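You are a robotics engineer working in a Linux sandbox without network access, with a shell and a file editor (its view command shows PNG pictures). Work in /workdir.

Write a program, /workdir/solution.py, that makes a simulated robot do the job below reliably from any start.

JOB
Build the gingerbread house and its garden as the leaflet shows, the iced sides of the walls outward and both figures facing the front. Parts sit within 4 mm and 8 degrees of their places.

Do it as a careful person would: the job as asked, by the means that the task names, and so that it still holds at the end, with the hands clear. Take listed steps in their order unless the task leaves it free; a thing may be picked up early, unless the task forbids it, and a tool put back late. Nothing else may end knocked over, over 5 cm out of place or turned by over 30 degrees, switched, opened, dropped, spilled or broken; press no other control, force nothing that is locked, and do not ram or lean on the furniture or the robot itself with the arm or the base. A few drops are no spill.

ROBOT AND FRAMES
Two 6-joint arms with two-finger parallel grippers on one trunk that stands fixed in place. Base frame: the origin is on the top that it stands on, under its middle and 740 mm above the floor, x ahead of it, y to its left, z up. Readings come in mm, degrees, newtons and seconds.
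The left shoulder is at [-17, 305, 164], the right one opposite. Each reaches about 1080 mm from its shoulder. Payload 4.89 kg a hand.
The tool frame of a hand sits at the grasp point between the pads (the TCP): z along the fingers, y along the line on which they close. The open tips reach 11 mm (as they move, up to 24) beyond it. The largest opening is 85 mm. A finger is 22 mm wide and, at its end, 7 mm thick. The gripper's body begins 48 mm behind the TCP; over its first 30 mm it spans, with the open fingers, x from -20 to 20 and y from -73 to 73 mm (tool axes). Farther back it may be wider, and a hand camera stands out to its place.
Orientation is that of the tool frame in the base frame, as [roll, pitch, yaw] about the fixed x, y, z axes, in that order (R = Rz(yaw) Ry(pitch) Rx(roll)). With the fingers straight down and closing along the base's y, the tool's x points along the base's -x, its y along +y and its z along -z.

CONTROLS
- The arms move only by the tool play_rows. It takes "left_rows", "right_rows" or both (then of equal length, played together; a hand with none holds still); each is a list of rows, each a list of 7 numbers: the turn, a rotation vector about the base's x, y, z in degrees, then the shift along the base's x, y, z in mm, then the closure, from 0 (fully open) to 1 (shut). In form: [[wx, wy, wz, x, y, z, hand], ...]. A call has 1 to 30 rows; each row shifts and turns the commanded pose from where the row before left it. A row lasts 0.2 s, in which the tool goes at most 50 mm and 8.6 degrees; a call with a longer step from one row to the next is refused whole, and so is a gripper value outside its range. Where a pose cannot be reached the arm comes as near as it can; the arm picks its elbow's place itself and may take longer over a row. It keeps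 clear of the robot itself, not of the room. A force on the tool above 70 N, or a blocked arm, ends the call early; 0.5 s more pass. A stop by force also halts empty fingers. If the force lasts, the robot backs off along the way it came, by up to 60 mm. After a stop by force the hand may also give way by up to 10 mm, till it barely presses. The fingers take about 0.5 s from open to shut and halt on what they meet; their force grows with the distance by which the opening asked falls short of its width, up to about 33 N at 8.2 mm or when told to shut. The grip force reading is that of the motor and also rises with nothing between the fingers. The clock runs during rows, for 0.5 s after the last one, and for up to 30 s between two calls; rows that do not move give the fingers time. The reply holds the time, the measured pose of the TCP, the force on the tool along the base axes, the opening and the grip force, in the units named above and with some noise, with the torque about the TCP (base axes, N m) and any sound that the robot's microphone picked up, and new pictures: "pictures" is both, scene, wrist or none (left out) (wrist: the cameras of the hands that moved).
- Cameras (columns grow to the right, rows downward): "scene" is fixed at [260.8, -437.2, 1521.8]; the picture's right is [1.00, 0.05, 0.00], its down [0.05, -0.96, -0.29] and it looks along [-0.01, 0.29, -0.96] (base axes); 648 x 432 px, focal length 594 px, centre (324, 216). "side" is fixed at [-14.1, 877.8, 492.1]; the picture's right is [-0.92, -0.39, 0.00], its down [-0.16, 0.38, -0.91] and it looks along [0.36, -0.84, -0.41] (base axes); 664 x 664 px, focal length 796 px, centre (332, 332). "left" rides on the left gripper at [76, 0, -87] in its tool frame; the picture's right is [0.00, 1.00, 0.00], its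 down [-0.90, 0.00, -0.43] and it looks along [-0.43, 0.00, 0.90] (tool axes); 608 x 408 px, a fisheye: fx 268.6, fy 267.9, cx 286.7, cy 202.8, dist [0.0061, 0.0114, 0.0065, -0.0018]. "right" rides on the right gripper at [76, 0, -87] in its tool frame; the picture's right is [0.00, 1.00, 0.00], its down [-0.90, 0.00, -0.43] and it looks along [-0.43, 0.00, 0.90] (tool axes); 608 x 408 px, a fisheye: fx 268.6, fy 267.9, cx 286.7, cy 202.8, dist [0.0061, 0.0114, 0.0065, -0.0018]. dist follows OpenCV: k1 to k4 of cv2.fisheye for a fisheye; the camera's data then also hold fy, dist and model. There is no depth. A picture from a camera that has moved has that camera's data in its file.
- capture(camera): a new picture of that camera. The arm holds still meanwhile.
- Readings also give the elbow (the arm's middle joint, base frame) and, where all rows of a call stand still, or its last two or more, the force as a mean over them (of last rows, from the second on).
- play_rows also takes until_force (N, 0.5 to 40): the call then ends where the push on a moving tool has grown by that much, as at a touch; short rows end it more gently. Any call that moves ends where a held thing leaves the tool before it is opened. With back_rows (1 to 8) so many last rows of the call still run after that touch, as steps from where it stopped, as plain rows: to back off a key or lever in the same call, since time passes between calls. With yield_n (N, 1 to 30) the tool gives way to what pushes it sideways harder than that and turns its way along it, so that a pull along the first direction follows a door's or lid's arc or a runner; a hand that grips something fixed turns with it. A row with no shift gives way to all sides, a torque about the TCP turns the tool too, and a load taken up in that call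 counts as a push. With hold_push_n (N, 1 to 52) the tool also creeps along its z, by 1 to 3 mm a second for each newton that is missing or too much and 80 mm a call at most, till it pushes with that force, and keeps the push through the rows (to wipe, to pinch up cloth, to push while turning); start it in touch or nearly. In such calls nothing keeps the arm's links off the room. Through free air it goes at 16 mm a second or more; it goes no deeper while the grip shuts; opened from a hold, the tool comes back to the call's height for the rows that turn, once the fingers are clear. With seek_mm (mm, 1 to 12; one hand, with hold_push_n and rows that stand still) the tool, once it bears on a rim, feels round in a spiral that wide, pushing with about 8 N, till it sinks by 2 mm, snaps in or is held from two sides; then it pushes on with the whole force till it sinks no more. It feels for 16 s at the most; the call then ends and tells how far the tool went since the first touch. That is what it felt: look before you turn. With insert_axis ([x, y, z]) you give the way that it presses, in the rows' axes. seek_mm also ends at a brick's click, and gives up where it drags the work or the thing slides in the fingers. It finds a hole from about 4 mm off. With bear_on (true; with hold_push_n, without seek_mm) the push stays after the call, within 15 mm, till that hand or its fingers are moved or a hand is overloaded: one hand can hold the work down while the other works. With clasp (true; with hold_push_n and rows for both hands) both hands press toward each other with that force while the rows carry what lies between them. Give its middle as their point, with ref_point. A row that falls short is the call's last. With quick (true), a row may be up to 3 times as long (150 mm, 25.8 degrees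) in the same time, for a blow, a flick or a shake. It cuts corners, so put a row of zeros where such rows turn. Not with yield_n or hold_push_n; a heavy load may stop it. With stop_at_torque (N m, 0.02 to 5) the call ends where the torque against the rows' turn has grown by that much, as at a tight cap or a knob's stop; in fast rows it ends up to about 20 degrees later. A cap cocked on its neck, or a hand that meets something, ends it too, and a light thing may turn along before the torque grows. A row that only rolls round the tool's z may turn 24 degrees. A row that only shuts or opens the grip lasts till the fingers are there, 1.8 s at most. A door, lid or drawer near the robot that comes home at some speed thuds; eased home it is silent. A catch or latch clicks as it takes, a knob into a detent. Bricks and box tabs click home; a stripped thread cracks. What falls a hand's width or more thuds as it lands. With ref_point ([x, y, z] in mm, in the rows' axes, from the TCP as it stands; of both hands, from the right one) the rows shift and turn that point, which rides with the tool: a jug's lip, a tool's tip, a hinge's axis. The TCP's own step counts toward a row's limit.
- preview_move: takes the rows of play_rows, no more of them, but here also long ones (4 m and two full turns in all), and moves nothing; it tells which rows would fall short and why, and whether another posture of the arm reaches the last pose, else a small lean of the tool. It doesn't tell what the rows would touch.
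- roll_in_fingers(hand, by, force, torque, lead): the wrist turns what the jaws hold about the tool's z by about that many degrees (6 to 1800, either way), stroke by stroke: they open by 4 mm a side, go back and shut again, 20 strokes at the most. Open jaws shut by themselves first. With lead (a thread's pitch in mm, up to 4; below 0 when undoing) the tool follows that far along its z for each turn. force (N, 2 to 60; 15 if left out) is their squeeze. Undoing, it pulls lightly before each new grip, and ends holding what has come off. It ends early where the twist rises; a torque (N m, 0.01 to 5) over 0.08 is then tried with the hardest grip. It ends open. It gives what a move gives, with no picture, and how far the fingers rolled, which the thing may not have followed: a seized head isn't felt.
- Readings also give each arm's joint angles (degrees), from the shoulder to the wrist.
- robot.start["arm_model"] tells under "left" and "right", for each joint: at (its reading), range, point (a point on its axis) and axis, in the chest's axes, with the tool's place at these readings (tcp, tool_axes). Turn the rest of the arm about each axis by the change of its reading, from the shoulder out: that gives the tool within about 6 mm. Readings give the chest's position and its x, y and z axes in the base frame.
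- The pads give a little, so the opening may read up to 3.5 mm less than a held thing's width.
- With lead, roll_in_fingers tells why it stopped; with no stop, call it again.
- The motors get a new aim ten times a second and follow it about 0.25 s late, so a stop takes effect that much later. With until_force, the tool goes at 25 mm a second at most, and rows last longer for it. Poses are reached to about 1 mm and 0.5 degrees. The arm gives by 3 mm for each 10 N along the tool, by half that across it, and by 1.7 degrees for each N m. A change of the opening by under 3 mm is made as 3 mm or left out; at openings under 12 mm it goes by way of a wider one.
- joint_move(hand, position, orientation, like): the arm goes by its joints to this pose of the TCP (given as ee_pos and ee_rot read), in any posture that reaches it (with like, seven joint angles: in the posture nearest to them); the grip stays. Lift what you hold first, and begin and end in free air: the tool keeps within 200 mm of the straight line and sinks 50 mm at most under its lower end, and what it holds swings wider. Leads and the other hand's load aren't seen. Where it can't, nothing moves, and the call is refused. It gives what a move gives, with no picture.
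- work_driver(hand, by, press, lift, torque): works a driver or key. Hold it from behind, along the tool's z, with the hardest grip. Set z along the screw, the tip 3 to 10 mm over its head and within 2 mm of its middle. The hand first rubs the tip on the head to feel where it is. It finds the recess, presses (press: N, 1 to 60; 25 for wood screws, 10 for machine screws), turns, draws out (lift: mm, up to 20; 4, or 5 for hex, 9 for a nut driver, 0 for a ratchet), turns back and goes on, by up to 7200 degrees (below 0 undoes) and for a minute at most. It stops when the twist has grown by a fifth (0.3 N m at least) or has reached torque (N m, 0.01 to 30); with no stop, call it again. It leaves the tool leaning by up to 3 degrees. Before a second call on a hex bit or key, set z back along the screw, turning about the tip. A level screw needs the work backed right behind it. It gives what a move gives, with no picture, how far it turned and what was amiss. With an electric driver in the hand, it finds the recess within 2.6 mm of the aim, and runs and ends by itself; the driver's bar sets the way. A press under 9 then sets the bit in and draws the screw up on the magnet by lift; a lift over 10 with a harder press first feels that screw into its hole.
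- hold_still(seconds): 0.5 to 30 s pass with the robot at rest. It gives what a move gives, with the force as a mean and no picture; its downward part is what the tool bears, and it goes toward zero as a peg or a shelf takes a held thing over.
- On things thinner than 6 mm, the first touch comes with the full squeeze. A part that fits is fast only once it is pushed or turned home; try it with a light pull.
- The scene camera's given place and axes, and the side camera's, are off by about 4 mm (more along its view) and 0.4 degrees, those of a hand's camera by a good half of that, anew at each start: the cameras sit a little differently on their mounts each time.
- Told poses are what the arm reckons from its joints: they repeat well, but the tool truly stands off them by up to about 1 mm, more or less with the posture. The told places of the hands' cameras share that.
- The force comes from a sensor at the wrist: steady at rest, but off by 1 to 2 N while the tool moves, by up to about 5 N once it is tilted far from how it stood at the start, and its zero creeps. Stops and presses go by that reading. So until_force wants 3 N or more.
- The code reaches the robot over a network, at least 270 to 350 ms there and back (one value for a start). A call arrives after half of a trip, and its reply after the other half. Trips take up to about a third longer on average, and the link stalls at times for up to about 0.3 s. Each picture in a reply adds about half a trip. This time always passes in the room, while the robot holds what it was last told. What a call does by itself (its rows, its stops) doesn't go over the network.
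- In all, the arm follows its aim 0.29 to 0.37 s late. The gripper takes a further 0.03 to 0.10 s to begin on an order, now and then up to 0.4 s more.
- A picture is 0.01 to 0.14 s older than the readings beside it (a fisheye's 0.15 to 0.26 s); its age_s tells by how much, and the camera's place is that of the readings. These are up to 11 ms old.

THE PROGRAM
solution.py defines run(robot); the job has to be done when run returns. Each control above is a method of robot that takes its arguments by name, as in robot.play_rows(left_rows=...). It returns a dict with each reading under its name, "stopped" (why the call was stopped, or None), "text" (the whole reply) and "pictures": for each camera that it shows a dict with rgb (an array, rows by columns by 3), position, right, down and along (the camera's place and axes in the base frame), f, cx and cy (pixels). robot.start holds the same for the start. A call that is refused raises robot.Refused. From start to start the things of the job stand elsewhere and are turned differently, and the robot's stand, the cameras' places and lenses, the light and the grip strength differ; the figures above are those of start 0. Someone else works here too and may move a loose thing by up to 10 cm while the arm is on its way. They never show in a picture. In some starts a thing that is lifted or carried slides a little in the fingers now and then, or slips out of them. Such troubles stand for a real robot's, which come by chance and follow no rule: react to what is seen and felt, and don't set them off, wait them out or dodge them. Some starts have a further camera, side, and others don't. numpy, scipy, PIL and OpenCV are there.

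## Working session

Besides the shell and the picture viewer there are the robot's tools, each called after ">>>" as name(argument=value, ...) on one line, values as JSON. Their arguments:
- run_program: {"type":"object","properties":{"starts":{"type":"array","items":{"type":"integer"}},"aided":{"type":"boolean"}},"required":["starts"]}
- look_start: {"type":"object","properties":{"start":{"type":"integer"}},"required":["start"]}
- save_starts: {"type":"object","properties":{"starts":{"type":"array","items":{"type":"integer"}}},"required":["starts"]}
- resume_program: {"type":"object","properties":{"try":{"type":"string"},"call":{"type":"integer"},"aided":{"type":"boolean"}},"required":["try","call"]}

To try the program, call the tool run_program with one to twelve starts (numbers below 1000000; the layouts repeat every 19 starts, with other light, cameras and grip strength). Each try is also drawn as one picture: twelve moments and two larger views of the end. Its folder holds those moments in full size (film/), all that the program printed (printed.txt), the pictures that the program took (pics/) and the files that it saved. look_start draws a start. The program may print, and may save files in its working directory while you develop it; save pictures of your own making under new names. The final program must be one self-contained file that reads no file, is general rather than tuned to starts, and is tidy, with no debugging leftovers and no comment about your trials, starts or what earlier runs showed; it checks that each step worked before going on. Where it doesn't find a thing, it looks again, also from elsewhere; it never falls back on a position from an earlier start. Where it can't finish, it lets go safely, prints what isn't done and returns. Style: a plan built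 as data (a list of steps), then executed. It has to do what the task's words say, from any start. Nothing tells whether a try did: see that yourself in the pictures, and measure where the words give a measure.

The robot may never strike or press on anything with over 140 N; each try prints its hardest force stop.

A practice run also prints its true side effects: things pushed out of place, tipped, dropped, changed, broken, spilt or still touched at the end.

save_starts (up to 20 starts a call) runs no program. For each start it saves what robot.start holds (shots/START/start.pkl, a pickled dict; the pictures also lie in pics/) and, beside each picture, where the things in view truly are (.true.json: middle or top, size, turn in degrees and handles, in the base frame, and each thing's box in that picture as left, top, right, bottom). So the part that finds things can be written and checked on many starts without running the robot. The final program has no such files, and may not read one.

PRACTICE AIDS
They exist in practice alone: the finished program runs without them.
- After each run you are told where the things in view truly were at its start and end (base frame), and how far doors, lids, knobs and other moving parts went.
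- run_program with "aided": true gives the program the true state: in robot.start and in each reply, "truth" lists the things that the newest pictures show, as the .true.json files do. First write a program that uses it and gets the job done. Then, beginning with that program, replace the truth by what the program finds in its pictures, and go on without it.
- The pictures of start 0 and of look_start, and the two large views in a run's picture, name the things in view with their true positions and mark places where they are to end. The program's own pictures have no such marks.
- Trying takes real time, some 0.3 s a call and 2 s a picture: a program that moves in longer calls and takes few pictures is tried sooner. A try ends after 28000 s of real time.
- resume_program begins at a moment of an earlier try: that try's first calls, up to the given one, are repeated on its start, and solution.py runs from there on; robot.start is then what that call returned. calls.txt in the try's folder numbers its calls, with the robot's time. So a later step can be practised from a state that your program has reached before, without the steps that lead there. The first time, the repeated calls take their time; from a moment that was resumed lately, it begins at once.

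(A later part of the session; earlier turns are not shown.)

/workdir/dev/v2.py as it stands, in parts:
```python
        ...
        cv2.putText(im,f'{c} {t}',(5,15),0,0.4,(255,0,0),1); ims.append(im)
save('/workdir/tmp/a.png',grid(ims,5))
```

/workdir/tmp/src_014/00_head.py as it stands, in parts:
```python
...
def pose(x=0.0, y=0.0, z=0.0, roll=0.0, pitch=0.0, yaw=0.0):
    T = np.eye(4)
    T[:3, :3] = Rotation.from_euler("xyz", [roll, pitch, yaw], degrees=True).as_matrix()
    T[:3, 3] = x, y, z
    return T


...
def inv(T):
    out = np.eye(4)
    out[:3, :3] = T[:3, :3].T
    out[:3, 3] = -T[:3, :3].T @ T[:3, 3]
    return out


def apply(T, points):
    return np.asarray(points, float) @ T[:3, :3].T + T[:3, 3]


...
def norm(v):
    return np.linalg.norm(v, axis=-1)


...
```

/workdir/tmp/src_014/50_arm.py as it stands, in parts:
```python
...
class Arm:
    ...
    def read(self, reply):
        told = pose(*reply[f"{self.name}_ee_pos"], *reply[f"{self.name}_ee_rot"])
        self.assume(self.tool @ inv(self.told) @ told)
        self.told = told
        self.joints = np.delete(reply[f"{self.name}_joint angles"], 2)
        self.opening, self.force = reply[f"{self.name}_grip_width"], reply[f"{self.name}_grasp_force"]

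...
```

```bash
cd /workdir && cat src/60_scene.py; cat dev/exp1.py dev/rec.py
```

```text
# ----------------------------------------------------------------------------
# The scene: what stands where, and how it is found
# ----------------------------------------------------------------------------

HAND_SLOP = (0.35, 0.35, 0.35, 0.08, 0.08, 0.08)
MOUNT_PLAY = (3, 3, 3, 0.2, 0.2, 0.2)
LEVEL_PLAY = (10, 10, 0, 0, 0, 5)
NUDGE = (1.5, 1.5, 0.1, 0.03, 0.03, 0.6)
SURVEY_HEIGHT = 480.0
SURVEY_SPOTS = [(280, 430, 0), (280, -230, 0), (380, 0, 180), (380, 190, 180)]


def ray_from(azimuth, elevation):
    return -pose(pitch=-elevation, yaw=azimuth)[:3, 0]


SIGHT_RAYS = np.array([ray_from(a, e) for e in (22, 33, 45, 58, 72) for a in range(0, 360, 15)])
VANTAGES = np.array(list(itertools.product(range(len(SIGHT_RAYS)), (190, 225, 270, 320), range(0, 360, 45), (14, 24))))
VANTAGE_TOOLS = np.array([facing(np.zeros(3), SIGHT_RAYS[index], *rest) for index, *rest in VANTAGES])


def part_of(kind, local=None, parent=None):
    return Body(kind.name, kind.shape, local, parent, kind)


def resting_poses(kind):
    return [raised(rest, level) for rest in kind.rests for level in (0, TRAY_TOP, RAIL_TOP - 4)]


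def loose_play(kind):
    """How far a part may be off a resting pose where it has fallen. A round part has no spin to speak of."""
    return np.sign(kind.play) * (5, 5, 5, 8, 8, 8)


class Scene:
    def __init__(self, robot):
        self.bodies = []
        self.arms = left, right = Arm(robot, "left", self.bodies), Arm(robot, "right", self.bodies)
        left.other, right.other = right, left
        self.random = np.random.default_rng(0)
        self.board = Body("board", board_shape())
        self.leaflet = Body("leaflet", leaflet_shape())
        self.trays = {side: Body("tray", tray_shape(side)) for side in (-1, 1)}
        self.parts, self.unsure = [], set()
        for side, tray in self.trays.items():
            racked = {"gable": GABLE, "wall": WALL, "forked": FORKED, "pointed": POINTED, "fence": FENCE,
                      "figure": SNOWMAN if side > 0 else MAN}
            self.parts += [part_of(racked[name], pose(side * x, y, TRAY_TOP), tray) for name, (x, y, _) in RACKS.items()]
        self.parts += map(part_of, (ROOF, ROOF, STICK, ORANGE_LOLLIPOP, PURPLE_LOLLIPOP))

    def measure(self, views, play, also=(), reaches=(7, 4, 2.5, 1.5)):
        """Fits the frames in `play`, and the hands with them; the bodies in `also` are matched, too."""
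        hands = {frame: HAND_SLOP for frame in [*(view.hand for view in views), *(arm.hand for arm in self.arms)]}
        return fit(views, self.bodies, [body for body in [*play, *also] if body.shape], {**hands, **play}, reaches)

    def ground_near(self, part):
        return {body: NUDGE for body in (self.board, *self.trays.values()) if norm(body.world[:2, 3] - part.world[:2, 3]) < 220}

    def overview(self, spread):
        """Pictures of the whole table from above, taken by the hands that are empty."""
        views = []
        for x, y, roll in SURVEY_SPOTS:
            target = self.random.normal([x, y, 0], [spread, spread, 0])
            goal = facing(target, unit(self.random.normal(-UP, spread / 300)), SURVEY_HEIGHT - spread, roll)
            for arm in sorted(self.arms, key=lambda arm: arm.side * (100 - y)):
                displace = spread > 0 or not arm.other.load
                if not arm.load and arm.room(joints_at(arm.side, goal, JOINT_RESERVE), WIDE_OPEN, alone=displace)[0] > 0:
                    arm.travel(goal)
                    arm.open_to(WIDE_OPEN)
                    views.append(arm.look())
                    arm.open_to(AJAR)
                    break
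        return views

    def seek(self, views, body):
        """Searches the pictures for the body: first where such a thing is likeliest, then everywhere."""
        area, facing_robot = WORK_AREA.copy(), (-132, -47)
        if body.kind:
            return search(views, self.bodies, body, resting_poses(body.kind), loose_play(body.kind))
        if body is self.leaflet:
            area[0, 0] = 300
        elif body is not self.board:
            area[int(body is self.trays[1]), 1] = self.board.world[1, 3]
        likeliest = [] if body is self.board else [(facing_robot, area)]
        return any(search(views, self.bodies, body, [pose()], LEVEL_PLAY, *where)
                   for where in [*likeliest, ((0, 360), WORK_AREA)])

    def is_gone(self, views, part):
        """Whether the part is plainly missing from its place in these pictures, and in closer ones too."""
        local = part.local
        match = fit(views, self.bodies, [part], {part: np.multiply(part.kind.play, 0.5)})[part]
        part.local = local
        if not match.absent:
            return False
        if close := self.close_views(part):
            match = self.measure(close, {**self.ground_near(part), part: part.kind.play})[part]
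            part.local = local
        return match.absent

    def survey(self, views):
        """Brings all that isn't in a hand up to date from these pictures. Returns what is not found."""
        lost = []
        for body in (self.board, *self.trays.values(), self.leaflet):
            if body in self.bodies and not fit(views, self.bodies, [body], {body: np.multiply(NUDGE, 3)})[body].missing:
                continue
            newcomers = [] if body in self.bodies else family_of(body, self.parts)
            self.bodies += newcomers
            if not self.seek(views, body):
                lost.append(body)
                self.bodies[:] = [other for other in self.bodies if other not in newcomers]
                if body is self.board:
                    break
            elif body is self.board:
                mounts = {arm.mount: MOUNT_PLAY for arm in self.arms if arm.mount.local is CAMERA_MOUNT}
                fit(views, self.bodies, [body], {body: np.multiply(NUDGE, 2), **mounts})
        held = [arm.load for arm in self.arms]
        for part in sorted(self.parts, key=lambda part: part in self.bodies) if not lost else ():
            if part in self.bodies:
                if part in held or not self.is_gone(views, part):
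                    continue
                self.bodies.remove(part)
            if self.seek(views, part):
                self.bodies.append(part)
                self.unsure.add(part)
            else:
                lost.append(part)
        return lost

    def take_stock(self):
        """Looks the table over, from new places as long as something is not found. Returns the last pictures."""
        unknown = Body("unknown", Shape([block((260, 800), (-700, 700), (0, 275), ROOM)]), pose())
        for spread in (0, 30, 50):
            self.bodies += [] if self.leaflet in self.bodies else [unknown]
            try:
                views = self.overview(spread)
            finally:
                self.bodies[:] = [body for body in self.bodies if body is not unknown]
            lost = self.survey(views) if views else [self.board]
            if not lost:
                break
        for body in lost:
            if not body.kind:
                raise Setback(f"the {body.name} is not to be found")
        return views

    def calibrate(self, views):
        """Finds how the cameras sit on the hands, from close pictures of the board."""
        corners = apply(self.board.world, list(itertools.product((-110, 0, 110), (-80, 0, 80), [RAIL_TOP + 2])))
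        for arm in self.arms:
            arm.other.park(joints_at(arm.side, facing(corners.mean(0), -UP, 250, 0)))
            close = []
            for _ in range(3):
                close += self.watch(arm, corners, close)
            views = views + close
        for _ in range(2):
            things = {body: np.multiply(NUDGE, 2) for body in (self.board, *self.trays.values())}
            hands = {view.hand: HAND_SLOP for view in views}
            fit(views, self.bodies, things, {**things, **hands, **{arm.mount: MOUNT_PLAY for arm in self.arms}})

    def sight(self, points, views, blockers, subject):
        """How much each of the sight rays tells of the points, besides what the given pictures show."""
        middle = points.mean(0)
        toward = unit(middle - 230 * SIGHT_RAYS[:, None] - points).reshape(-1, 3)
        origins = np.tile(points, (len(SIGHT_RAYS), 1)) + 5 * toward
        along = toward @ blockers[:, :3].T - (toward * origins).sum(1)[:, None]
        beside = (blockers[:, :3] ** 2).sum(1) - 2 * origins @ blockers[:, :3].T + (origins ** 2).sum(1)[:, None] - along ** 2
        clear = ~((along > 0) & (along < 200) & (beside < blockers[:, 3] ** 2)).any(1)
        for body in self.bodies:
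            if body is not subject:
                clear &= body.shape.cast(apply(inv(body.world), origins), toward @ body.world[:3, :3])[0] > 230
        taken = [unit(middle - view.camera[:3, 3]) for view in views]
        worth = []
        for ray, seen in zip(SIGHT_RAYS, clear.reshape(len(SIGHT_RAYS), -1)):
            offsets = np.cross(points - middle, ray) * seen[:, None]
            spread = np.linalg.svd(offsets, compute_uv=False) @ [1, 2, 0] * math.sqrt(seen.mean())
            worth.append(spread * min([0.8, *(norm(np.cross(ray, other)) for other in taken)]))
        return np.array(worth) / (max(worth) + 1e-9)

    def watch(self, arm, points, views=(), busy=()):
        """Looks at the points from a new side, clear of the poses that the other hand will be `busy` in.

        Returns a list with the picture, or an empty one if there is no place to look from."""
        tools = VANTAGE_TOOLS.copy()
        tools[:, :3, 3] += points.mean(0)
        joints = joints_at(arm.side, tools, JOINT_RESERVE)
        index, distance, _, _ = VANTAGES.T
        score = self.sight(points, views, arm.other.balls(), arm.other.load)[index] * (185 / distance) ** 0.7
        score *= (1 - np.abs(joints - arm.joints).max(1) / 1200) * np.interp(joints[:, 0], [50, 90], [1, 0.5])
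        order = np.argsort(-score)[:np.count_nonzero(score > 0)]
        others = np.vstack([arm.other.joints, *(joints_at(arm.other.side, tool) for tool in busy)])
        others = others[~np.isnan(others[:, 0])]

        def free():
            for batch in np.array_split(order, len(order) // 80 + 1):
                batch = batch[arm.room_to_other(joints[batch], others) > TRAVEL_ROOM]
                yield from batch[arm.room(joints[batch]) > TRAVEL_ROOM + 6][:2]

        for choice in itertools.islice(free(), 6):
            if (way := arm.route(joints[choice])) is not None:
                arm.follow(way)
                return [arm.look()]
        return []

    def close_views(self, part):
        """Up to two pictures of the part, from different sides."""
        views = []
        for arm in sorted(self.arms, key=lambda arm: -arm.side * part.world[1, 3]):
            for attempt in range(3):
                if len(views) < min(attempt + 1, 2) and not arm.load:
                    if attempt > len(views):
                        arm.other.park()
                    views += self.watch(arm, apply(part.world, part.shape.outline), views)
        return views

    def inspect(self, part):
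        """Finds from close pictures just how a loose part lies, and which face it shows."""
        views, world, parent = self.close_views(part), part.world, part.parent
        if not views:
            return
        middle, play = pose(*part.shape.middle), loose_play(part.kind)
        jolts = self.random.normal(0, play, (8, 6)) * np.linspace(0, 1.3, 8)[:, None]
        starts = [(world @ pose(yaw=flip) @ middle @ twisted(jolt) @ inv(middle), flip / 90) for jolt in jolts for flip in (0, 180)]
        evidence = [Evidence(view, [body for body in self.bodies if body is not part]) for view in views]
        area = world[:2, 3] + [[-50], [50]]
        starts += [(T, 4) for T in candidates(evidence, part, self.bodies, resting_poses(part.kind), (0, 360), area, 8)]
        settle(views, self.bodies, part, part, starts, play)
        part.put(part.world, parent if part.shape.alike(part.world, world, 8, 12) else None)
        if self.measure(views, {**self.ground_near(part), part: part.kind.play})[part].missing:
            self.bodies.remove(part)
            raise Setback(f"the {part.name} is not where it seemed to be")
        self.unsure.remove(part)




def true_tilt(place):
    for name, kw, r in REC.log[::-1][:2]:
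        for t in r.get('truth', []):
            if t['name'] == 'lollipop' and norm(np.array(t['centre'][:2]) - place[:2, 3]) < 20:
                return t['tilt']
    return -1


def _run(robot):
    B = Builder(robot)
    for arm in B.arms:
        arm.move(raised(arm.tool, max(380 - arm.tool[2, 3], 0)))
    B.calibrate(B.take_stock())
    base = PLAN[13]
    open_to = Arm.open_to
    mode = {}

    def patched(self, opening):
        if mode.get('armed') and not self.load and self.force > 1.0 and opening > 25:
            mode['armed'] = False
            if mode['stepwise']:
                for w in (21.7, 24.8):
                    open_to(self, w)
                    LOG('     step', w, self.opening, self.force)
            open_to(self, opening)
            self.look(); mode['opened'] = true_tilt(B.board.world @ base.place)
        else:
            open_to(self, opening)
    Arm.open_to = patched
    part = next(p for p in B.bodies if p.kind is base.kind)
    for trial in range(24):
        try:
            z, stepwise_, tilt = (-0.5, 1.2)[trial % 2], trial // 2 % 2, (0, 45)[trial // 4 % 2]
            step = Step(base.name, base.kind, base.place, (base.way[0], raised(base.place, z)))
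            arm = B.arms[0]
            if not arm.load:
                if part in B.unsure: B.inspect(part)
                picks = []
                for p in B.picks_of(part, 1.0):
                    if p.arm is arm:
                        picks.append(p._replace(costs=p.costs + np.abs(tilt_of(part.world @ p.holds) - tilt) / 3))
                pick = B.best_pick(step, picks)
                B.pick(arm, part, pick.grip, pick.hold)
            mode.update(armed=True, stepwise=stepwise_, opened=None)
            B.set_down(arm, step)
            place = B.board.world @ base.place
            off = (part.world - place)[:3, 3]
            after = true_tilt(place)
            lean_tool = (arm.tool[:3, :3].T @ off).round(1)
            res = ''
            if norm(off[:2]) > 2.5:
                heading = math.degrees(math.atan2(off[1], off[0]))
                tools = [backed(pose(*place[:3, 3], yaw=heading + 90 + flip) @ FINGERS_DOWN, finger_reach(21) - 7.5) for flip in (0, 180)]
                costs = B.stroke_costs(arm, approach_stroke(np.array(tools)), 38, [part])
                goal = tools[costs.argmin()]
                arm.travel(backed(goal, NEAR)); arm.open_to(38); v = [arm.look()]
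                B.measure(v, {**B.ground_near(part), part: part.kind.play})
                goal = shifted(goal, (B.board.world @ base.place - place)[:3, 3])
                arm.feel([goal])
                gap_ = (22.0, 23.5)[trial // 8 % 2]
                for w in (31, 28, 25, gap_) if gap_ < 23 else (32.5, 29.5, 26.5, gap_):
                    open_to(arm, w)
                f = arm.opening, arm.force
                open_to(arm, 30); arm.move(backed(arm.tool, RETREAT), step=12)
                B.measure([arm.look(), arm.other.look()], {**B.ground_near(part), part: part.kind.play})
                res = f'righted gap {gap_} {f} -> {true_tilt(place)} {norm((part.world - place)[:2, 3]):.1f}'
            LOG('RESULT z', z, 'stepwise', stepwise_, 'tilt', tilt, 'opened', mode['opened'], 'after', after, lean_tool, res)
        except Setback:
            mode['armed'] = False
            try:
                B.withdraw(); B.take_stock()
            except Setback:
                pass


import pickle, time, traceback
np.set_printoptions(suppress=True, linewidth=200)
LOGF = None
def show6(T):
    return np.r_[T[:3,3],Rotation.from_matrix(T[:3,:3]).as_euler('xyz',degrees=True)].round(1)
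def LOG(*a):
    print(f'[{len(REC.log)-1} p{REC.npic} t{REC.now:.0f}]', *a, file=LOGF, flush=True)
class Recorder:
    def __init__(self, robot):
        self._r = robot; self.Refused = robot.Refused; self.start = robot.start; self.log = [('start', {}, self.strip(robot.start))]; self.wall = {}; self.now = 0; self.npic = 0; self.states = []
    def strip(self, r):
        r = dict(r)
        if 'pictures' in r: r['pictures'] = {c: {k: v for k, v in p.items() if k != 'rgb'} for c, p in r['pictures'].items()}
        return r
    def __getattr__(self, name):
        def call(**kw):
            t = time.time(); r = getattr(self._r, name)(**kw); self.log.append((name, kw, self.strip(r)))
            w = self.wall.setdefault(name, [0, 0]); w[0] += 1; w[1] += time.time() - t
            self.now = r.get('time', self.now); self.npic += len(r.get('pictures', {}))
            h = 'left' if 'left_rows' in kw else 'right'
            if r.get('stopped'): LOG('   stopped:', r['stopped'], r.get(h + '_ft_force'))
            elif 'until_force' in kw: LOG('   felt', r.get(h + '_ft_force'))
            for line in r.get('text', '').splitlines():
                if 'sound' in line.lower() or 'heard' in line.lower(): LOG('   ', line[:200])
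            return r
        return call
def snapshot(self):
    return dict(call=len(REC.log) - 1, bodies=[(b.name, b.world.copy(), b.parent.name.replace('seat', 'hand') if b.parent else None) for b in self.bodies],
                mounts={a.name: a.mount.local for a in self.arms}, tools={a.name: a.tool for a in self.arms})
def _wrap(cls, name, after=None, before=None):
    f = getattr(cls, name, None)
    if f is None: return
    def g(self, *a, **k):
        t = time.process_time(); b = before(self, *a, **k) if before else None
        r = f(self, *a, **k)
        if after: after(self, r, b, time.process_time() - t, *a, **k)
        return r
    setattr(cls, name, g)
def _m0(self, views, play, *a, **k): return {b: b.local for b in play}
def _m1(self, r, b, cpu, views, play, *a, **k):
    LOG('   fit', len(views), '; '.join(f'{x.name} {r[x].share:.2f}/{r[x].expected:.0f} {twist_of(inv(b[x]) @ x.local).round(1) if x in b else ""}' for x in r if r[x].expected > 8), f'cpu {cpu:.1f}')
    REC.states.append(snapshot(self))
_wrap(Scene, 'measure', _m1, _m0)
def _s1(self, r, b, cpu, *a, **k):
    LOG('survey lost', [x.name for x in r], f'cpu {cpu:.0f}'); REC.states.append(snapshot(self))
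    for x in self.bodies:
        if not x.parent: LOG('      ', x.name, show6(x.world))
_wrap(Scene, 'survey', _s1)
_wrap(Scene, 'calibrate', lambda self, r, b, cpu, *a: LOG('mounts', [twist_of(inv(CAMERA_MOUNT) @ x.mount.local).round(2) for x in self.arms], 'board', show6(self.board.world)))
_wrap(Builder, 'carry_out', None, lambda self, step, *a: LOG('STEP', step.name, *a))
_wrap(Builder, 'pick', None, lambda self, arm, part, grip, hold: LOG('  pick', arm.name, part.name, show6(part.world), 'grip', part.kind.grips.index(grip), 'tilt %.0f' % tilt_of(part.world @ hold), 'tool in part', show6(hold)))
def _d1(self, r, part, cpu, arm, step):
    off = min((twist_of(inv(step.place @ t) @ part.local) for t in part.shape.symmetries), key=lambda w: norm(w[3:]))
    LOG('  placed', step.name, 'off by', off.round(1))
_wrap(Builder, 'set_down', _d1, lambda self, arm, step: arm.load)
_wrap(Arm, 'open_to', lambda self, r, b, cpu, opening: self.force > 0.5 and LOG('   grip', round(opening, 2), '->', self.opening, self.force))
def _c1(self, r, b, cpu, arm, views, doubt):
    LOG('   held', 'doubt' if doubt else '', twist_of(inv(b) @ arm.seat.local).round(1), 'w', arm.opening, arm.force, 'on board', show6(inv(self.board.world) @ arm.load.world), f'cpu {cpu:.1f}')
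_wrap(Builder, 'check_load', _c1, lambda self, arm, *a: arm.seat.local)
_wrap(Scene, 'inspect', lambda self, r, b, cpu, part: LOG('  inspected', part.name, show6(b), '->', show6(part.world), f'cpu {cpu:.0f}'), lambda self, part: part.world)
_wrap(Planner, 'choose', lambda self, r, b, cpu, *a, **k: LOG('  chose', r[0].name, show6(self.board.world @ r[0].place), 'cost %.1f' % r[1].cost, f'cpu {cpu:.0f}'))
_wrap(Builder, 'let_go', None, lambda self, arm: LOG('  let go'))
_init = Setback.__init__
def _si(self, *a): _init(self, *a); LOG('SETBACK', *a)
Setback.__init__ = _si
_run = run
def run(robot):
    global REC, LOGF
    LOGF = open('log.txt', 'w'); REC = Recorder(robot); t = time.time()
    try:
        _run(REC)
    except Exception:
        print(traceback.format_exc()[-700:]); LOG(traceback.format_exc())
    finally:
        pickle.dump(REC.log, open('rec.pkl', 'wb')); pickle.dump(REC.states, open('states.pkl', 'wb'))
        LOG('wall %.0f cpu %.0f' % (time.time() - t, time.process_time()), {k: (v[0], round(v[1])) for k, v in REC.wall.items()})
```

```bash
cd /workdir && cat src/30_vision.py; grep -n -i -A14 "def lollipop_shape" src/20_kit.py; grep -n -i "socket" src/*.py
```

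```text
# ----------------------------------------------------------------------------
# Vision: the shapes are drawn as a camera should see them and fitted to its edges
# ----------------------------------------------------------------------------


class Body:
    """A shape, or a mere frame, at a pose that is given in its parent or else in the base frame."""

    def __init__(self, name, shape=None, local=None, parent=None, kind=None):
        self.name, self.shape, self.local, self.parent, self.kind = name, shape, local, parent, kind

    @property
    def world(self):
        return self.parent.world @ self.local if self.parent else self.local

    def chain(self):
        return [self, *(self.parent.chain() if self.parent else ())]

    def put(self, world, parent=None):
        self.local, self.parent = inv(parent.world) @ world if parent else world, parent


class View:
    """A picture from a hand's camera. `balls` stand for the robot, which hides a part of the scene."""

    def __init__(self, picture, hand, mount, balls):
        self.rgb = np.asarray(picture["rgb"], np.float32)
        self.focal = np.array([picture["f"], picture.get("fy", picture["f"])])
        self.centre = np.array([picture["cx"], picture["cy"]])
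        self.fisheye = picture.get("model") == "fisheye"
        self.distortion = np.r_[np.asarray(picture.get("dist", np.zeros(4)))[::-1], 1.0]
        self.hand, self.mount = hand, mount
        self.robot_depth = self.depth_of(balls)

    @property
    def camera(self):
        return self.hand.local @ self.mount.local

    def depth_of(self, balls):
        image = np.full(self.rgb.shape[:2], 1e5, np.float32)
        eye, axis = self.camera[:3, 3], self.camera[:3, 2]
        turn = np.arange(12)[:, None] * np.pi / 6
        for ball in balls[np.argsort(-norm(balls[:, :3] - eye))]:
            distance, ray = norm(ball[:3] - eye), unit(ball[:3] - eye)
            if distance > 1.3 * ball[3] and ray @ axis > 0.2:
                side = unit(np.cross(ray, axis + 1e-3))
                rim = np.cos(turn) * side + np.sin(turn) * np.cross(ray, side)
                outline = self.project(eye + 100 * (ray + rim * math.tan(math.asin(ball[3] / distance))))
                cv2.fillConvexPoly(image, np.round(outline).astype(np.int32), float(distance - ball[3]))
        return image

    def project(self, points):
        q = apply(inv(self.camera), points)
        if self.fisheye:
            radius = np.maximum(norm(q[..., :2]), 1e-9)
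            angle = np.minimum(np.arctan2(radius, q[..., 2]), 1.5)
            scale = angle * np.polyval(self.distortion, angle ** 2) / radius
        else:
            scale = 1 / np.maximum(q[..., 2], 1.0)
        return self.centre + self.focal * q[..., :2] * scale[..., None]

    def rays(self, pixels):
        q = (np.asarray(pixels, float) - self.centre) / self.focal
        radius = np.maximum(norm(q), 1e-9)
        angle = np.arctan(radius)
        for _ in range(6 if self.fisheye else 0):
            angle = radius / np.polyval(self.distortion, angle ** 2)
        rays = np.concatenate([q * (np.sin(angle) / radius)[..., None], np.cos(angle)[..., None]], -1)
        return rays @ self.camera[:3, :3].T

    def shows(self, pixels, border=3):
        height, width = self.rgb.shape[:2]
        inside = np.all((pixels > border) & (pixels < np.array([width, height]) - 1 - border), axis=-1)
        return inside & (norm((pixels - self.centre) / self.focal) < 1.1) if self.fisheye else inside

    def colours(self, pixels):
        """The picture at a two-dimensional array of pixel positions."""
        pixels = pixels.astype(np.float32)
        return cv2.remap(self.rgb, pixels[..., 0], pixels[..., 1], cv2.INTER_LINEAR, borderMode=cv2.BORDER_REPLICATE)

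    def draw(self, bodies, pixels):
        """Expected colour and depth at these pixels, and whether the robot shows there."""
        rays, origin = self.rays(pixels).reshape(-1, 3), self.camera[:3, 3]
        depth = np.where(rays[:, 2] < -0.1, origin[2] / np.maximum(-rays[:, 2], 0.1), 1e4)
        colour = np.where(depth[:, None] < 1e4, WOOD, ROOM).astype(float)
        for body in bodies:
            T = body.world
            d, normal, c = body.shape.cast(apply(inv(T), origin), rays @ T[:3, :3])
            nearer = d < depth
            depth[nearer] = d[nearer]
            colour[nearer] = c[nearer] * np.clip(0.64 + 0.48 * normal[nearer] @ T[2, :3], 0.5, 1.0)[:, None]
        size = pixels.shape[:-1]
        return colour.reshape(*size, 3), depth.reshape(size), look_up(self.robot_depth, pixels) < depth.reshape(size)


def look_up(image, pixels):
    column, row = np.moveaxis(np.round(pixels).astype(int), -1, 0)
    return image[np.clip(row, 0, image.shape[0] - 1), np.clip(column, 0, image.shape[1] - 1)]


OPPONENT = np.array([[0.13, 0.13, 0.13], [1.0, -1.0, 0.0], [0.0, 1.0, -1.0]]).T
HALF_PIXELS = np.arange(-5, 6) * 0.5
WINDOW = np.exp(-0.5 * (HALF_PIXELS / 1.5) ** 2)


class Edges:
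    """Points on those edges of a body that should show in a view, each with its expected colour step."""

    def __init__(self, view, body, bodies, spacing=4.0):
        self.view, self.body = view, body
        shape, T = body.shape, body.world
        eye = apply(inv(T), view.camera[:3, 3])
        facing = np.einsum("esk,ek->es", shape.sides, eye - shape.ends[:, 0]) > 0
        sharp = np.einsum("ek,ek->e", shape.sides[:, 0], shape.sides[:, 1]) < 0.9
        chosen = np.flatnonzero((facing[:, 0] != facing[:, 1]) | (facing.all(1) & sharp))
        ends = view.project(apply(T, shape.ends[chosen]))
        counts = np.floor(np.minimum(norm(ends[:, 1] - ends[:, 0]), 600) / spacing + 0.6).astype(int)
        self.edge = np.repeat(chosen, counts)
        self.fraction = np.concatenate([[], *((np.arange(n) + 0.5) / max(n, 1) for n in counts)])
        span = shape.ends[self.edge, 1] - shape.ends[self.edge, 0]
        self.points, self.tangents = shape.ends[self.edge, 0] + self.fraction[:, None] * span, unit(span)
        self.keep(view.shows(self.locate()[0]))

        _, depth, _ = view.draw(bodies, self.locate()[0])
        self.keep(depth > norm(self.points - eye) - 1.0)
        pixels, normals = self.locate()
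        across = np.arange(-6, 7) * 0.5 + 0.25
        colour, _, hidden = view.draw(bodies, pixels[:, None] + across[:-1, None] * normals[:, None])
        steps = np.diff(colour @ OPPONENT, axis=1) / (colour.mean((1, 2))[:, None, None] + 25)
        own = norm(steps[:, 5])
        blur = np.exp(-0.5 * ((HALF_PIXELS[:, None] - HALF_PIXELS) / 0.7) ** 2)
        pattern = np.einsum("ij,njc->nic", blur / blur[5].sum(), steps) * WINDOW[:, None]
        strength = np.sqrt((pattern ** 2).sum((1, 2)))
        good = (own > 0.05) & (strength > 0.018) & ~hidden.any(1)
        self.keep(good)
        self.pattern, self.strength = (pattern / np.maximum(strength, 1e-9)[:, None, None])[good], strength[good]
        self.targets = self.normals = self.weights = None

    def keep(self, mask):
        self.points, self.tangents = self.points[mask], self.tangents[mask]
        self.edge, self.fraction = self.edge[mask], self.fraction[mask]

    def locate(self):
        T = self.body.world
        pixels = self.view.project(apply(T, self.points))
        along = unit(self.view.project(apply(T, self.points + 0.2 * self.tangents)) - pixels)
        return pixels, along[:, ::-1] * [-1, 1]

    def match(self, reach):
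        """Looks across each edge, up to reach pixels, for the expected colour step."""
        pixels, normals = self.locate()
        self.targets, self.normals, self.weights = pixels, normals, np.zeros(len(pixels))
        if not len(pixels):
            return
        half = int(round(2 * reach)) + 1
        across = np.arange(-half - 6, half + 6) * 0.5 + 0.25
        line = pixels[:, None] + across[:, None] * normals[:, None]
        along = normals[:, None, ::-1] * [1, -1]
        colour = sum(self.view.colours(line + k * along) for k in (-1, 0, 1)) / 3
        slide = np.lib.stride_tricks.sliding_window_view
        steps = slide(np.diff(colour @ OPPONENT, axis=1), 11, axis=1) * WINDOW
        brightness = slide(colour.mean(2), 12, axis=1).mean(2) + 25
        response = np.einsum("nsck,nkc->ns", steps, self.pattern)
        likeness = response / np.sqrt((steps ** 2).sum((2, 3)) + 1e-5 * brightness ** 2)
        contrast = np.minimum(response / brightness / self.strength[:, None], 1.0)
        offsets = np.arange(-half, half + 1) * 0.5
        peak = np.zeros(response.shape, bool)
        peak[:, 1:-1] = (response[:, 1:-1] >= response[:, :-2]) & (response[:, 1:-1] > response[:, 2:])
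        quality = np.where(peak & (contrast > 0.2) & (likeness > 0.5), np.sqrt(np.abs(contrast)) * likeness ** 2, 0)
        best = np.clip((quality * np.exp(-0.5 * (offsets / reach) ** 2)).argmax(1), 1, 2 * half - 1)
        rows = np.arange(len(best))
        before, at, after = (response[rows, best + k] for k in (-1, 0, 1))
        fine = np.clip(0.5 * (before - after) / np.minimum(before - 2 * at + after, -1e-9), -0.5, 0.5)
        self.targets = pixels + (offsets[best] + 0.5 * fine)[:, None] * normals
        self.weights = quality[rows, best] * np.minimum(self.strength / 0.05, 1.0)

    def misses(self):
        return ((self.locate()[0] - self.targets) * self.normals).sum(1)

    def slopes(self):
        """How the misses change with a twist of each frame that carries the body or the camera."""
        points = apply(self.body.world, self.points)
        here = self.view.project(points)
        gradient = np.stack([((self.view.project(points + 0.1 * axis) - here) * self.normals).sum(1) / 0.1
                             for axis in np.eye(3)], axis=1)
        links = [(link, link.world, 1) for link in self.body.chain()]
        links += [(self.view.hand, self.view.hand.local, -1), (self.view.mount, self.view.camera, -1)]
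        result = []
        for link, frame, sign in links:
            g = sign * gradient @ frame[:3, :3]
            result.append((link, np.c_[g, np.radians(np.cross(apply(inv(frame), points), g))]))
        return result

    def agreement(self):
        """The weight of the points that lie on a matching edge, and the weight to be expected."""
        worth = np.minimum(self.strength / 0.05, 1.0)
        found = worth * (self.weights > 0) * np.exp(-0.5 * (self.misses() / 0.9) ** 2)
        return found.sum(), worth.sum() * self.body.shape.clarity


@dataclass(frozen=True)
class Match:
    """How many of a body's edge points were found in the pictures, and how many were expected."""
    found: float
    expected: float

    @property
    def share(self):
        return self.found / (self.expected + 3)

    @property
    def score(self):
        return self.found - 0.3 * self.expected

    @property
    def good(self):
        return self.share > 0.5

    @property
    def missing(self):
        return self.expected > 15 and self.share < 0.4

    @property
    def absent(self):
        return self.found < 0.4 * self.expected - 7


def fit(views, bodies, shown, play, reaches=(7, 4, 2.5, 1.5), spacing=4.0):
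    """Moves the frames in `play` till the edges of the `shown` bodies lie on those of the pictures.

    `play` gives for each frame how far it may be off in each of its own six directions. Returns a match
    for each shown body."""
    start = {link: link.local for link in play}
    column = {link: slice(6 * i, 6 * i + 6) for i, link in enumerate(play)}
    spread = np.maximum(np.concatenate([[], *play.values()]), 1e-4)
    groups = []
    for stage, reach in enumerate(reaches):
        if stage in (0, len(reaches) - 2):
            groups = [Edges(view, body, bodies, spacing) for view in views for body in shown]
        for edges in groups:
            edges.match(reach)
        slopes = [np.zeros((len(edges.points), len(spread))) for edges in groups]
        for edges, J in zip(groups, slopes):
            for link, slope in edges.slopes():
                if link in play:
                    J[:, column[link]] += slope
        for scale in (0.6 * reach, 0.35 * reach, 0.25 * reach) if play else ():
            away = np.concatenate([twist_of(inv(start[link]) @ link.local) for link in play])
            normal, pull = np.diag(spread ** -2.0), -away / spread ** 2
            for edges, J in zip(groups, slopes):
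                misses = edges.misses()
                weights = edges.weights / (1 + (misses / scale) ** 2) ** 2
                normal += J.T @ (J * weights[:, None])
                pull -= J.T @ (weights * misses)
            change = np.linalg.solve(normal, pull)
            for link in play:
                link.local = link.local @ twisted(change[column[link]])
    return {body: Match(*np.sum([edges.agreement() for edges in groups if edges.body is body], axis=0)) for body in shown}


def settle(views, bodies, body, frame, starts, play):
    """Fits the body by the frame that carries it, from each of several starts, and keeps the best outcome.

    A start is a pose of the frame and how much it is disliked. Returns the match."""
    def tried(start, cost):
        frame.local = start
        match = fit(views, bodies, [body], {frame: play}, (9, 5, 2.5, 1.5))[body]
        return match.score - cost, frame.local, match

    _, frame.local, match = max(itertools.starmap(tried, starts), key=lambda outcome: outcome[0])
    return match


112:def lollipop_shape(colour):
113-    """Its frame lies at the middle of the ball, with the stick along -z."""
114-    return Shape([lathe(arc(0, 0, BALL_RADIUS + 0.1, -80, 80, 9), colour),
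115-                  lathe([(2.3, -BALL_HEIGHT), (2.3, -9)], ICING, sides=12)], spins(72))
116-
117-
118-def rail(at, span, clear, foot, top, colour):
119-    """A rail along x, `clear` away from the axis on its +y side, with a lead-in at its top."""
120-    profile = [(0, foot), (0, top - 2), (2, top), (5.2, top), (7, foot)]
121-    return Solid(apply(at, [(x, clear + y, z) for y, z in profile for x in span]), colour)
122-
123-
124-def groove(at, span, clear, foot, top, colour):
125-    return [rail(at, span, clear, foot, top, colour),
126-            rail(at @ pose(yaw=180), [-x for x in span], clear, foot, top, colour)]
src/20_kit.py:9:SOCKET_TOP = 26.0
src/20_kit.py:146:        solids.append(lathe([(10, BOARD_TOP), (7.1, SOCKET_TOP)], ICING, pose(side * 108, -34)))
src/25_plan.py:171:    slotted("orange lollipop", ORANGE_LOLLIPOP, -108, -34, drop=SOCKET_TOP - BOARD_TOP, height=BALL_HEIGHT),
src/25_plan.py:172:    slotted("purple lollipop", PURPLE_LOLLIPOP, 108, -34, drop=SOCKET_TOP - BOARD_TOP, height=BALL_HEIGHT),
```

```bash
cd /workdir && for s in runs/015_*; do echo $s; grep -E "RESULT|grip" $s/log.txt | cut -c1-150 | head -24; done | head -120; cat dev/lp.py
```

```text
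runs/015_start21
[36 p12 t126]   pick left orange lollipop [254.7 454.8  55.5   2.    3.9 144.2] grip 0 tilt 10 tool in part [ -3.9   0.3  15.9 177.5 -13.7   6.4]
[44 p14 t153]    grip 18.5 -> 20.0 6.8
[76 p27 t228] RESULT z -0.5 stepwise 0 tilt 0 opened 8 after 8 [-5.3  1.1 -1. ] righted gap 22.0 (22.0, 0.0) -> 4 2.6
[76 p27 t228]   pick left orange lollipop [223.1 206.3  59.3   2.    1.7  30. ] grip 0 tilt 0 tool in part [  -0.5    0.6   16.3 -179.8    2.6  135. ]
[84 p29 t259]    grip 18.5 -> 18.8 0.8
[86 p29 t262]    grip 17.9 -> 18.8 2.7
[117 p42 t329] RESULT z 1.2 stepwise 0 tilt 0 opened 8 after 9 [ 2.1  5.4 -0.1] righted gap 22.0 (22.4, 0.1) -> 8 5.9
[117 p42 t329]   pick left orange lollipop [216.1 211.6  59.3  -4.1   3.9  59.8] grip 0 tilt 0 tool in part [  -1.1   -1.2   16.3 -179.9   -5.6   45. 
[144 p51 t411]   pick left orange lollipop [225.9 210.6  59.6   4.1   6.   59.6] grip 0 tilt 0 tool in part [ -1.7   1.2  16.2 179.4  -7.3 -29.3]
[152 p53 t445]    grip 18.5 -> 19.6 1.6
[154 p53 t448]    grip 17.9 -> 19.2 2.6
[156 p53 t452]    grip 17.3 -> 18.0 1.6
[158 p53 t456]    grip 16.7 -> 18.0 2.0
[280 p102 t777]   pick left orange lollipop [209.  162.1  21.1  91.   -0.  179.9] grip 2 tilt 48 tool in part [ -5.2  18.3   8.7 141.7  36.4  65.5]
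[289 p104 t805]    grip 18.5 -> 20.4 7.9
[322 p117 t869] RESULT z -0.5 stepwise 1 tilt 45 opened 8 after 12 [-1.5  4.4  4.4] righted gap 22.0 (22.4, 0.1) -> 8 5.5
[322 p117 t869]   pick left orange lollipop [225.2 211.6  57.9   6.7   9.1  90.4] grip 0 tilt 40 tool in part [  5.3  -5.9  14.3 178.1 -28.8 136.2]
[346 p124 t948]   pick left orange lollipop [225.8 204.9  59.6   6.4  -3.   89. ] grip 0 tilt 0 tool in part [  0.9   1.8  16.2 179.5   7.1  60.8]
[369 p131 t1028]   pick left orange lollipop [225.5 204.7  59.7   6.1  -3.3  88.9] grip 0 tilt 0 tool in part [   0.9    1.7   16.2 -173.3   -1.7  165
[392 p138 t1110]   pick left orange lollipop [225.7 204.8  59.5   6.   -3.2  88.9] grip 0 tilt 0 tool in part [  0.9   1.7  16.2 179.8   6.8  60.9]
[415 p145 t1189]   pick left orange lollipop [226.  204.8  59.7   6.5  -3.3  88.9] grip 0 tilt 0 tool in part [  1.    1.8  16.2 179.8   7.3  60.9]
[438 p152 t1269]   pick left orange lollipop [225.7 204.7  59.6   5.4  -3.5  88.9] grip 0 tilt 40 tool in part [  -4.3   -8.    13.6 -179.5  -33.6   6
[462 p159 t1350]   pick left orange lollipop [225.9 204.7  59.8   6.4  -3.3  88.9] grip 0 tilt 40 tool in part [ -9.4  -1.4  13.3 173.6 -34.9  19.8]
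[486 p166 t1430]   pick left orange lollipop [225.9 204.9  59.8   6.4  -3.3  88.9] grip 0 tilt 40 tool in part [ -8.3  -3.9  13.5 175.4 -33.8  33.7]
runs/015_start30
[36 p12 t132]   pick left orange lollipop [285.9 410.5  55.5  -1.9   1.8  96. ] grip 0 tilt 0 tool in part [  -0.5   -0.5   16.3  179.7    2.6 -141.1]
[44 p14 t161]    grip 18.5 -> 20.0 2.7
[46 p14 t165]    grip 17.9 -> 19.7 5.7
[65 p24 t206] RESULT z -0.5 stepwise 0 tilt 0 opened 2 after 2 [ 0.  -1.8 -0.5] 
[65 p24 t206]   pick left orange lollipop [ 263.3  159.6   59.8    1.3    0.6 -107.3] grip 0 tilt 0 tool in part [ -0.2   0.4  16.4 179.8   1.4 107.3]
[74 p26 t247]    grip 18.5 -> 20.0 4.6
[107 p39 t321] RESULT z 1.2 stepwise 0 tilt 0 opened 4 after 4 [-2.6 -1.3  0.2] righted gap 22.0 (22.3, 0.1) -> 2 0.5
[107 p39 t321]   pick left orange lollipop [265.3 159.9  57.5  -1.4  -1.   72.7] grip 0 tilt 0 tool in part [   0.3   -0.4   16.4 -179.4   -1.6  107.3
[115 p41 t357]    grip 18.5 -> 20.3 4.5
[137 p47 t428]   pick left orange lollipop [ 266.6  157.8   59.4   -5.    -0.1 -132. ] grip 0 tilt 0 tool in part [   0.    -1.4   16.3 -179.     4.9 
[147 p49 t469]    grip 17.9 -> 18.8 1.6
[149 p49 t473]    grip 17.3 -> 18.8 2.4
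[182 p62 t538] RESULT z 1.2 stepwise 1 tilt 0 opened 9 after 9 [-3.4  4.4  0.7] righted gap 22.0 (22.3, 0.1) -> 8 7.2
[182 p62 t538]   pick left orange lollipop [ 269.6  165.8   59.6   -3.6   -7.8 -122.1] grip 0 tilt 40 tool in part [  -8.3   -4.    13.6 -173.1  -33.4
[205 p69 t622]   pick left orange lollipop [ 261.4  164.7   59.4    7.8   -3.1 -121.7] grip 0 tilt 40 tool in part [   5.7   10.8   10.9 -178.6  -48.4
[214 p71 t664]    grip 18.5 -> 19.7 3.4
[260 p91 t790]   pick left orange lollipop [294.9 210.6  10.1  91.1   3.7 -10. ] grip 1 tilt 40 tool in part [   0.1   18.5    7.  -164.2   50.1  105.
[269 p93 t821]    grip 18.5 -> 20.3 3.5
[311 p111 t919] RESULT z 1.2 stepwise 1 tilt 45 opened 2 after 2 [ 0.5 -1.4 -0.7] 
[311 p111 t919]   pick left orange lollipop [263.7 162.   59.8  -1.1  -0.8  -2.3] grip 0 tilt 0 tool in part [   0.2   -0.3   16.4  178.7    0.6 -117.
[321 p113 t967]    grip 18.5 -> 20.0 2.8
[323 p113 t971]    grip 17.9 -> 20.0 5.9
[355 p126 t1042] RESULT z -0.5 stepwise 0 tilt 0 opened 10 after 10 [ 5.  -0.9  3. ] righted gap 23.5 (24.1, 0.2) -> 8 2.7
[355 p126 t1042]   pick left orange lollipop [ 265.5  163.    53.7    8.6   -1.9 -137.6] grip 0 tilt 0 tool in part [   0.6    2.4   16.2 -180.     8.
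runs/015_start33
[36 p12 t126]   pick left orange lollipop [248.3 509.1  55.8   1.2   2.7 144. ] grip 0 tilt 10 tool in part [   1.4   -1.5   16.2 -179.2    7.1  -38.9
[45 p14 t157]    grip 18.5 -> 20.1 4.5
[76 p27 t220] RESULT z -0.5 stepwise 0 tilt 0 opened 8 after 8 [-3.3  2.4 -1. ] righted gap 22.0 (22.4, 0.1) -> 5 3.6
[76 p27 t220]   pick left orange lollipop [218.  256.4  59.6  -2.    0.3 105. ] grip 0 tilt 0 tool in part [  -0.1   -0.6   16.4 -179.7    2.   -90. ]
[85 p29 t254]    grip 18.5 -> 20.1 3.9
[117 p42 t328] RESULT z 1.2 stepwise 0 tilt 0 opened 4 after 4 [2.1 1.4 0.2] righted gap 22.0 (22.4, 0.0) -> 7 5.0
[117 p42 t328]   pick left orange lollipop [221.3 262.9  58.3   1.9  -8.3 -45.3] grip 0 tilt 0 tool in part [  2.4   0.5  16.2 178.1   8.3   0. ]
[126 p44 t363]    grip 18.5 -> 20.1 4.4
[161 p57 t449] RESULT z -0.5 stepwise 1 tilt 0 opened 6 after 6 [ 3.   1.8 -0.5] righted gap 22.0 (22.4, 0.0) -> 5 2.6
[161 p57 t449]   pick left orange lollipop [220.8 255.5  57.7   0.5   1.2  45. ] grip 0 tilt 0 tool in part [  -0.4    0.2   16.4 -179.8   -1.3  -30. 
[170 p59 t486]    grip 18.5 -> 20.5 4.9
[221 p78 t611] RESULT z -0.5 stepwise 0 tilt 45 opened 8 after 8 [-2.8 -4.3  0.1] righted gap 22.0 (22.4, 0.1) -> 7 4.3
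[221 p78 t611]   pick left orange lollipop [216.9 259.5  58.9  -5.6   0.5 150.2] grip 0 tilt 40 tool in part [ -0.1   9.2  13.5 179.4  34.4  89.5]
[230 p80 t647]    grip 18.5 -> 20.5 5.4
[260 p93 t707] RESULT z 1.2 stepwise 0 tilt 45 opened 8 after 8 [ 3.2 -2.6 -3.5] righted gap 22.0 (22.4, 0.2) -> 7 5.2
[260 p93 t707]   pick left orange lollipop [217.8 254.1  61.7  -6.7  -3.1 135.2] grip 0 tilt 40 tool in part [ -4.5   7.6  13.8 179.2  32.6 119.5]
[269 p95 t743]    grip 18.5 -> 20.5 5.2
[330 p116 t926]   pick left orange lollipop [235.8 267.2  24.4  87.4   0.7  54.7] grip 2 tilt 48 tool in part [   7.2   17.9    8.1 -127.9   25.9  122
[353 p123 t990]   pick left orange lollipop [236.1 267.5  24.2  74.   -0.4  82.4] grip 0 tilt 10 tool in part [   1.8   14.9    6.6 -124.5   44.5  147
[394 p135 t1135]   pick left orange lollipop [235.5 267.7  23.8  70.7  -5.6 170.9] grip 2 tilt 9 tool in part [  -2.3   16.9   12.1 -146.9  -68.8 -121
[402 p137 t1160]    grip 18.5 -> 20.8 6.1
runs/015_start35
[36 p12 t130]   pick left orange lollipop [285.1 456.4  55.   -3.1   2.9 107.9] grip 0 tilt 0 tool in part [  -0.8   -0.9   16.3  177.5    3.4 -168.1]
[45 p14 t164]    grip 18.5 -> 20.9 2.9
[47 p14 t167]    grip 17.9 -> 20.3 4.2
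[78 p27 t228] RESULT z -0.5 stepwise 0 tilt 0 opened 5 after 5 [-2.1 -2.8 -0.2] righted gap 22.0 (22.0, 0.1) -> 9 5.2
[78 p27 t228]   pick left orange lollipop [ 248.   198.4   59.1   -5.5    3.1 -116.3] grip 0 tilt 0 tool in part [  -0.9   -1.6   16.3 -177.9   -6.   
[87 p29 t268]    grip 18.5 -> 20.3 3.2
[117 p42 t327] RESULT z 1.2 stepwise 0 tilt 0 opened 8 after 8 [4.7 0.9 0.7] righted gap 22.0 (22.0, 0.1) -> 4 2.3
[117 p42 t327]   pick left orange lollipop [ 243.1  201.5   59.1   -0.1    1.3 -101.5] grip 0 tilt 0 tool in part [ -0.4  -0.   16.4 179.5  -1.2  26.6
[125 p44 t361]    grip 18.5 -> 20.3 1.6
[127 p44 t365]    grip 17.9 -> 20.0 4.0
[160 p57 t433] RESULT z -0.5 stepwise 1 tilt 0 opened 8 after 8 [-5.   0.7 -0.2] righted gap 22.0 (22.3, 0.0) -> 2 2.0
[160 p57 t433]   pick left orange lollipop [245.2 204.9  59.2  -0.1  -0.    3.5] grip 0 tilt 0 tool in part [   0.    -0.    16.4 -179.9   -0.    41.5
[168 p59 t467]    grip 18.5 -> 20.3 3.6
[201 p72 t534] RESULT z 1.2 stepwise 1 tilt 0 opened 5 after 5 [3.3 1.1 0.3] righted gap 22.0 (22.9, 0.0) -> 0 0.8
[201 p72 t534]   pick left orange lollipop [ 245.7  203.6   58.9   -2.9    1.  -161.5] grip 0 tilt 40 tool in part [  0.4   9.8  13.1 179.   37.   85.
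[211 p74 t578]    grip 18.5 -> 20.0 2.9
[213 p74 t582]    grip 17.9 -> 19.7 4.5
[244 p87 t650] RESULT z -0.5 stepwise 0 tilt 45 opened 7 after 7 [-3.   0.5  3.2] righted gap 22.0 (22.3, 0.2) -> 5 1.8
[244 p87 t650]   pick left orange lollipop [245.7 201.5  57.1   4.5   0.4 123.5] grip 0 tilt 40 tool in part [  -2.2   11.3   11.7 -179.3   44.5  102.
[252 p89 t683]    grip 18.5 -> 20.9 4.1
[284 p102 t749] RESULT z 1.2 stepwise 0 tilt 45 opened 7 after 7 [ 0.9  5.  -0.8] righted gap 22.0 (22.9, 0.1) -> 4 2.7
[284 p102 t749]   pick left orange lollipop [242.8 202.2  60.3  -1.    8.3 108.4] grip 0 tilt 40 tool in part [-12.2   0.4  10.9 177.8  48.2 174.9]
[293 p104 t788]    grip 18.5 -> 20.3 3.1
[313 p114 t828] RESULT z -0.5 stepwise 1 tilt 45 opened 3 after 3 [ 1.5 -0.5 -1.3] 
exec(open('/workdir/dev/lib.py').read())
import re
for d in sorted(glob.glob('/workdir/runs/01[2-9]_*')):
    if len(sys.argv)>1 and sys.argv[1] not in d: continue
    try: log=pickle.load(open(d+'/rec.pkl','rb'))
    except Exception: continue
    L=open(d+'/log.txt').read().splitlines()
    for i,l in enumerate(L):
        m=re.match(r'\[(\d+) .*placed (orange|purple) lollipop off by (.*)',l)
        if m:
            c=int(m[1]); held=next(x for x in L[i::-1] if ' held ' in x); hb=np.array(re.search(r'on board \[(.*?)\]',held)[1].split(),float)
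            tr=[t for k in (c,c-1) for t in log[k][2].get('truth',[])]; bd=next((t for k in range(c,0,-1) for t in log[k][2].get('truth',[]) if 'board' in t['name']),None)
            if bd is None: continue
            B=pose(*bd['centre'][:2],0,yaw=bd['yaw']); s=-1 if m[2]=='orange' else 1
            ls=[(apply(inv(B),t['centre'])-[108*s,-34,0],t) for t in tr if t['name']=='lollipop']; ls=[x for x in ls if norm(x[0][:2])<20]
            print(d[-11:],m[2][0],'held',(hb-[108*s,-34,60,0,0,0])[:5].round(1),'after',m[3].replace('  ',' '),'true',(ls[0][0].round(1),ls[0][1]['tilt']) if ls else '')
```

```bash
cd /workdir && export OMP_NUM_THREADS=1 && cat > dev/lh.py <<'E'
exec(open('/workdir/dev/lib.py').read())
pts=[]
for d in sorted(glob.glob('/workdir/runs/01[0-9]_*')):
    try: log=pickle.load(open(d+'/rec.pkl','rb'))
    except Exception: continue
    last=None; B=None
    for name,kw,r in log:
        tr=r.get('truth',[])
        bd=next((t for t in tr if 'board' in t['name']),None)
        if bd is not None: B=pose(*bd['centre'][:2],0,yaw=bd['yaw'])
        if B is None or bd is None: continue
        for t in tr:
            if t['name']=='lollipop':
                for s in (-1,1):
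                    o=apply(inv(B),t['centre'])-[108*s,-34,0]
                    if norm(o[:2])<8 and o[2]<43 and t['tilt']>=5:
                        key=(round(o[0]),round(o[1]),t['tilt'])
                        if key!=last: pts.append((*o,t['tilt'],s))
                        last=key
pts=np.array(pts); print(len(pts))
img=np.full((800,800,3),255,np.uint8)
cv2.line(img,(400,0),(400,800),(200,200,200)); cv2.line(img,(0,400),(800,400),(200,200,200))
for x,y,z,t,s in pts:
    cv2.putText(img,str(int(t)),(int(400+x*80),int(400-y*80)),0,0.45,(0,0,255) if t>8 else (0,120,0) if t<8 else (255,0,0),1)
cv2.imwrite('/workdir/tmp/a.png',img)
ang=np.degrees(np.arctan2(pts[:,1],pts[:,0]))
for t in range(5,14):
    m=pts[:,3]==t
    if m.any(): print(t,m.sum(),'r',norm(pts[m,:2]).mean().round(2),'z',pts[m,2].mean().round(2),pts[m,2].std().round(2))
E
python dev/lh.py
```

```text
180
5 22 r 2.13 z 41.0 0.0
6 21 r 2.37 z 41.0 0.0
7 27 r 2.87 z 41.0 0.0
8 53 r 3.17 z 41.0 0.0
9 18 r 3.64 z 41.0 0.0
10 9 r 4.57 z 40.56 0.5
11 12 r 4.23 z 40.67 0.47
12 8 r 4.27 z 40.62 0.48
13 5 r 4.47 z 40.4 0.49
```

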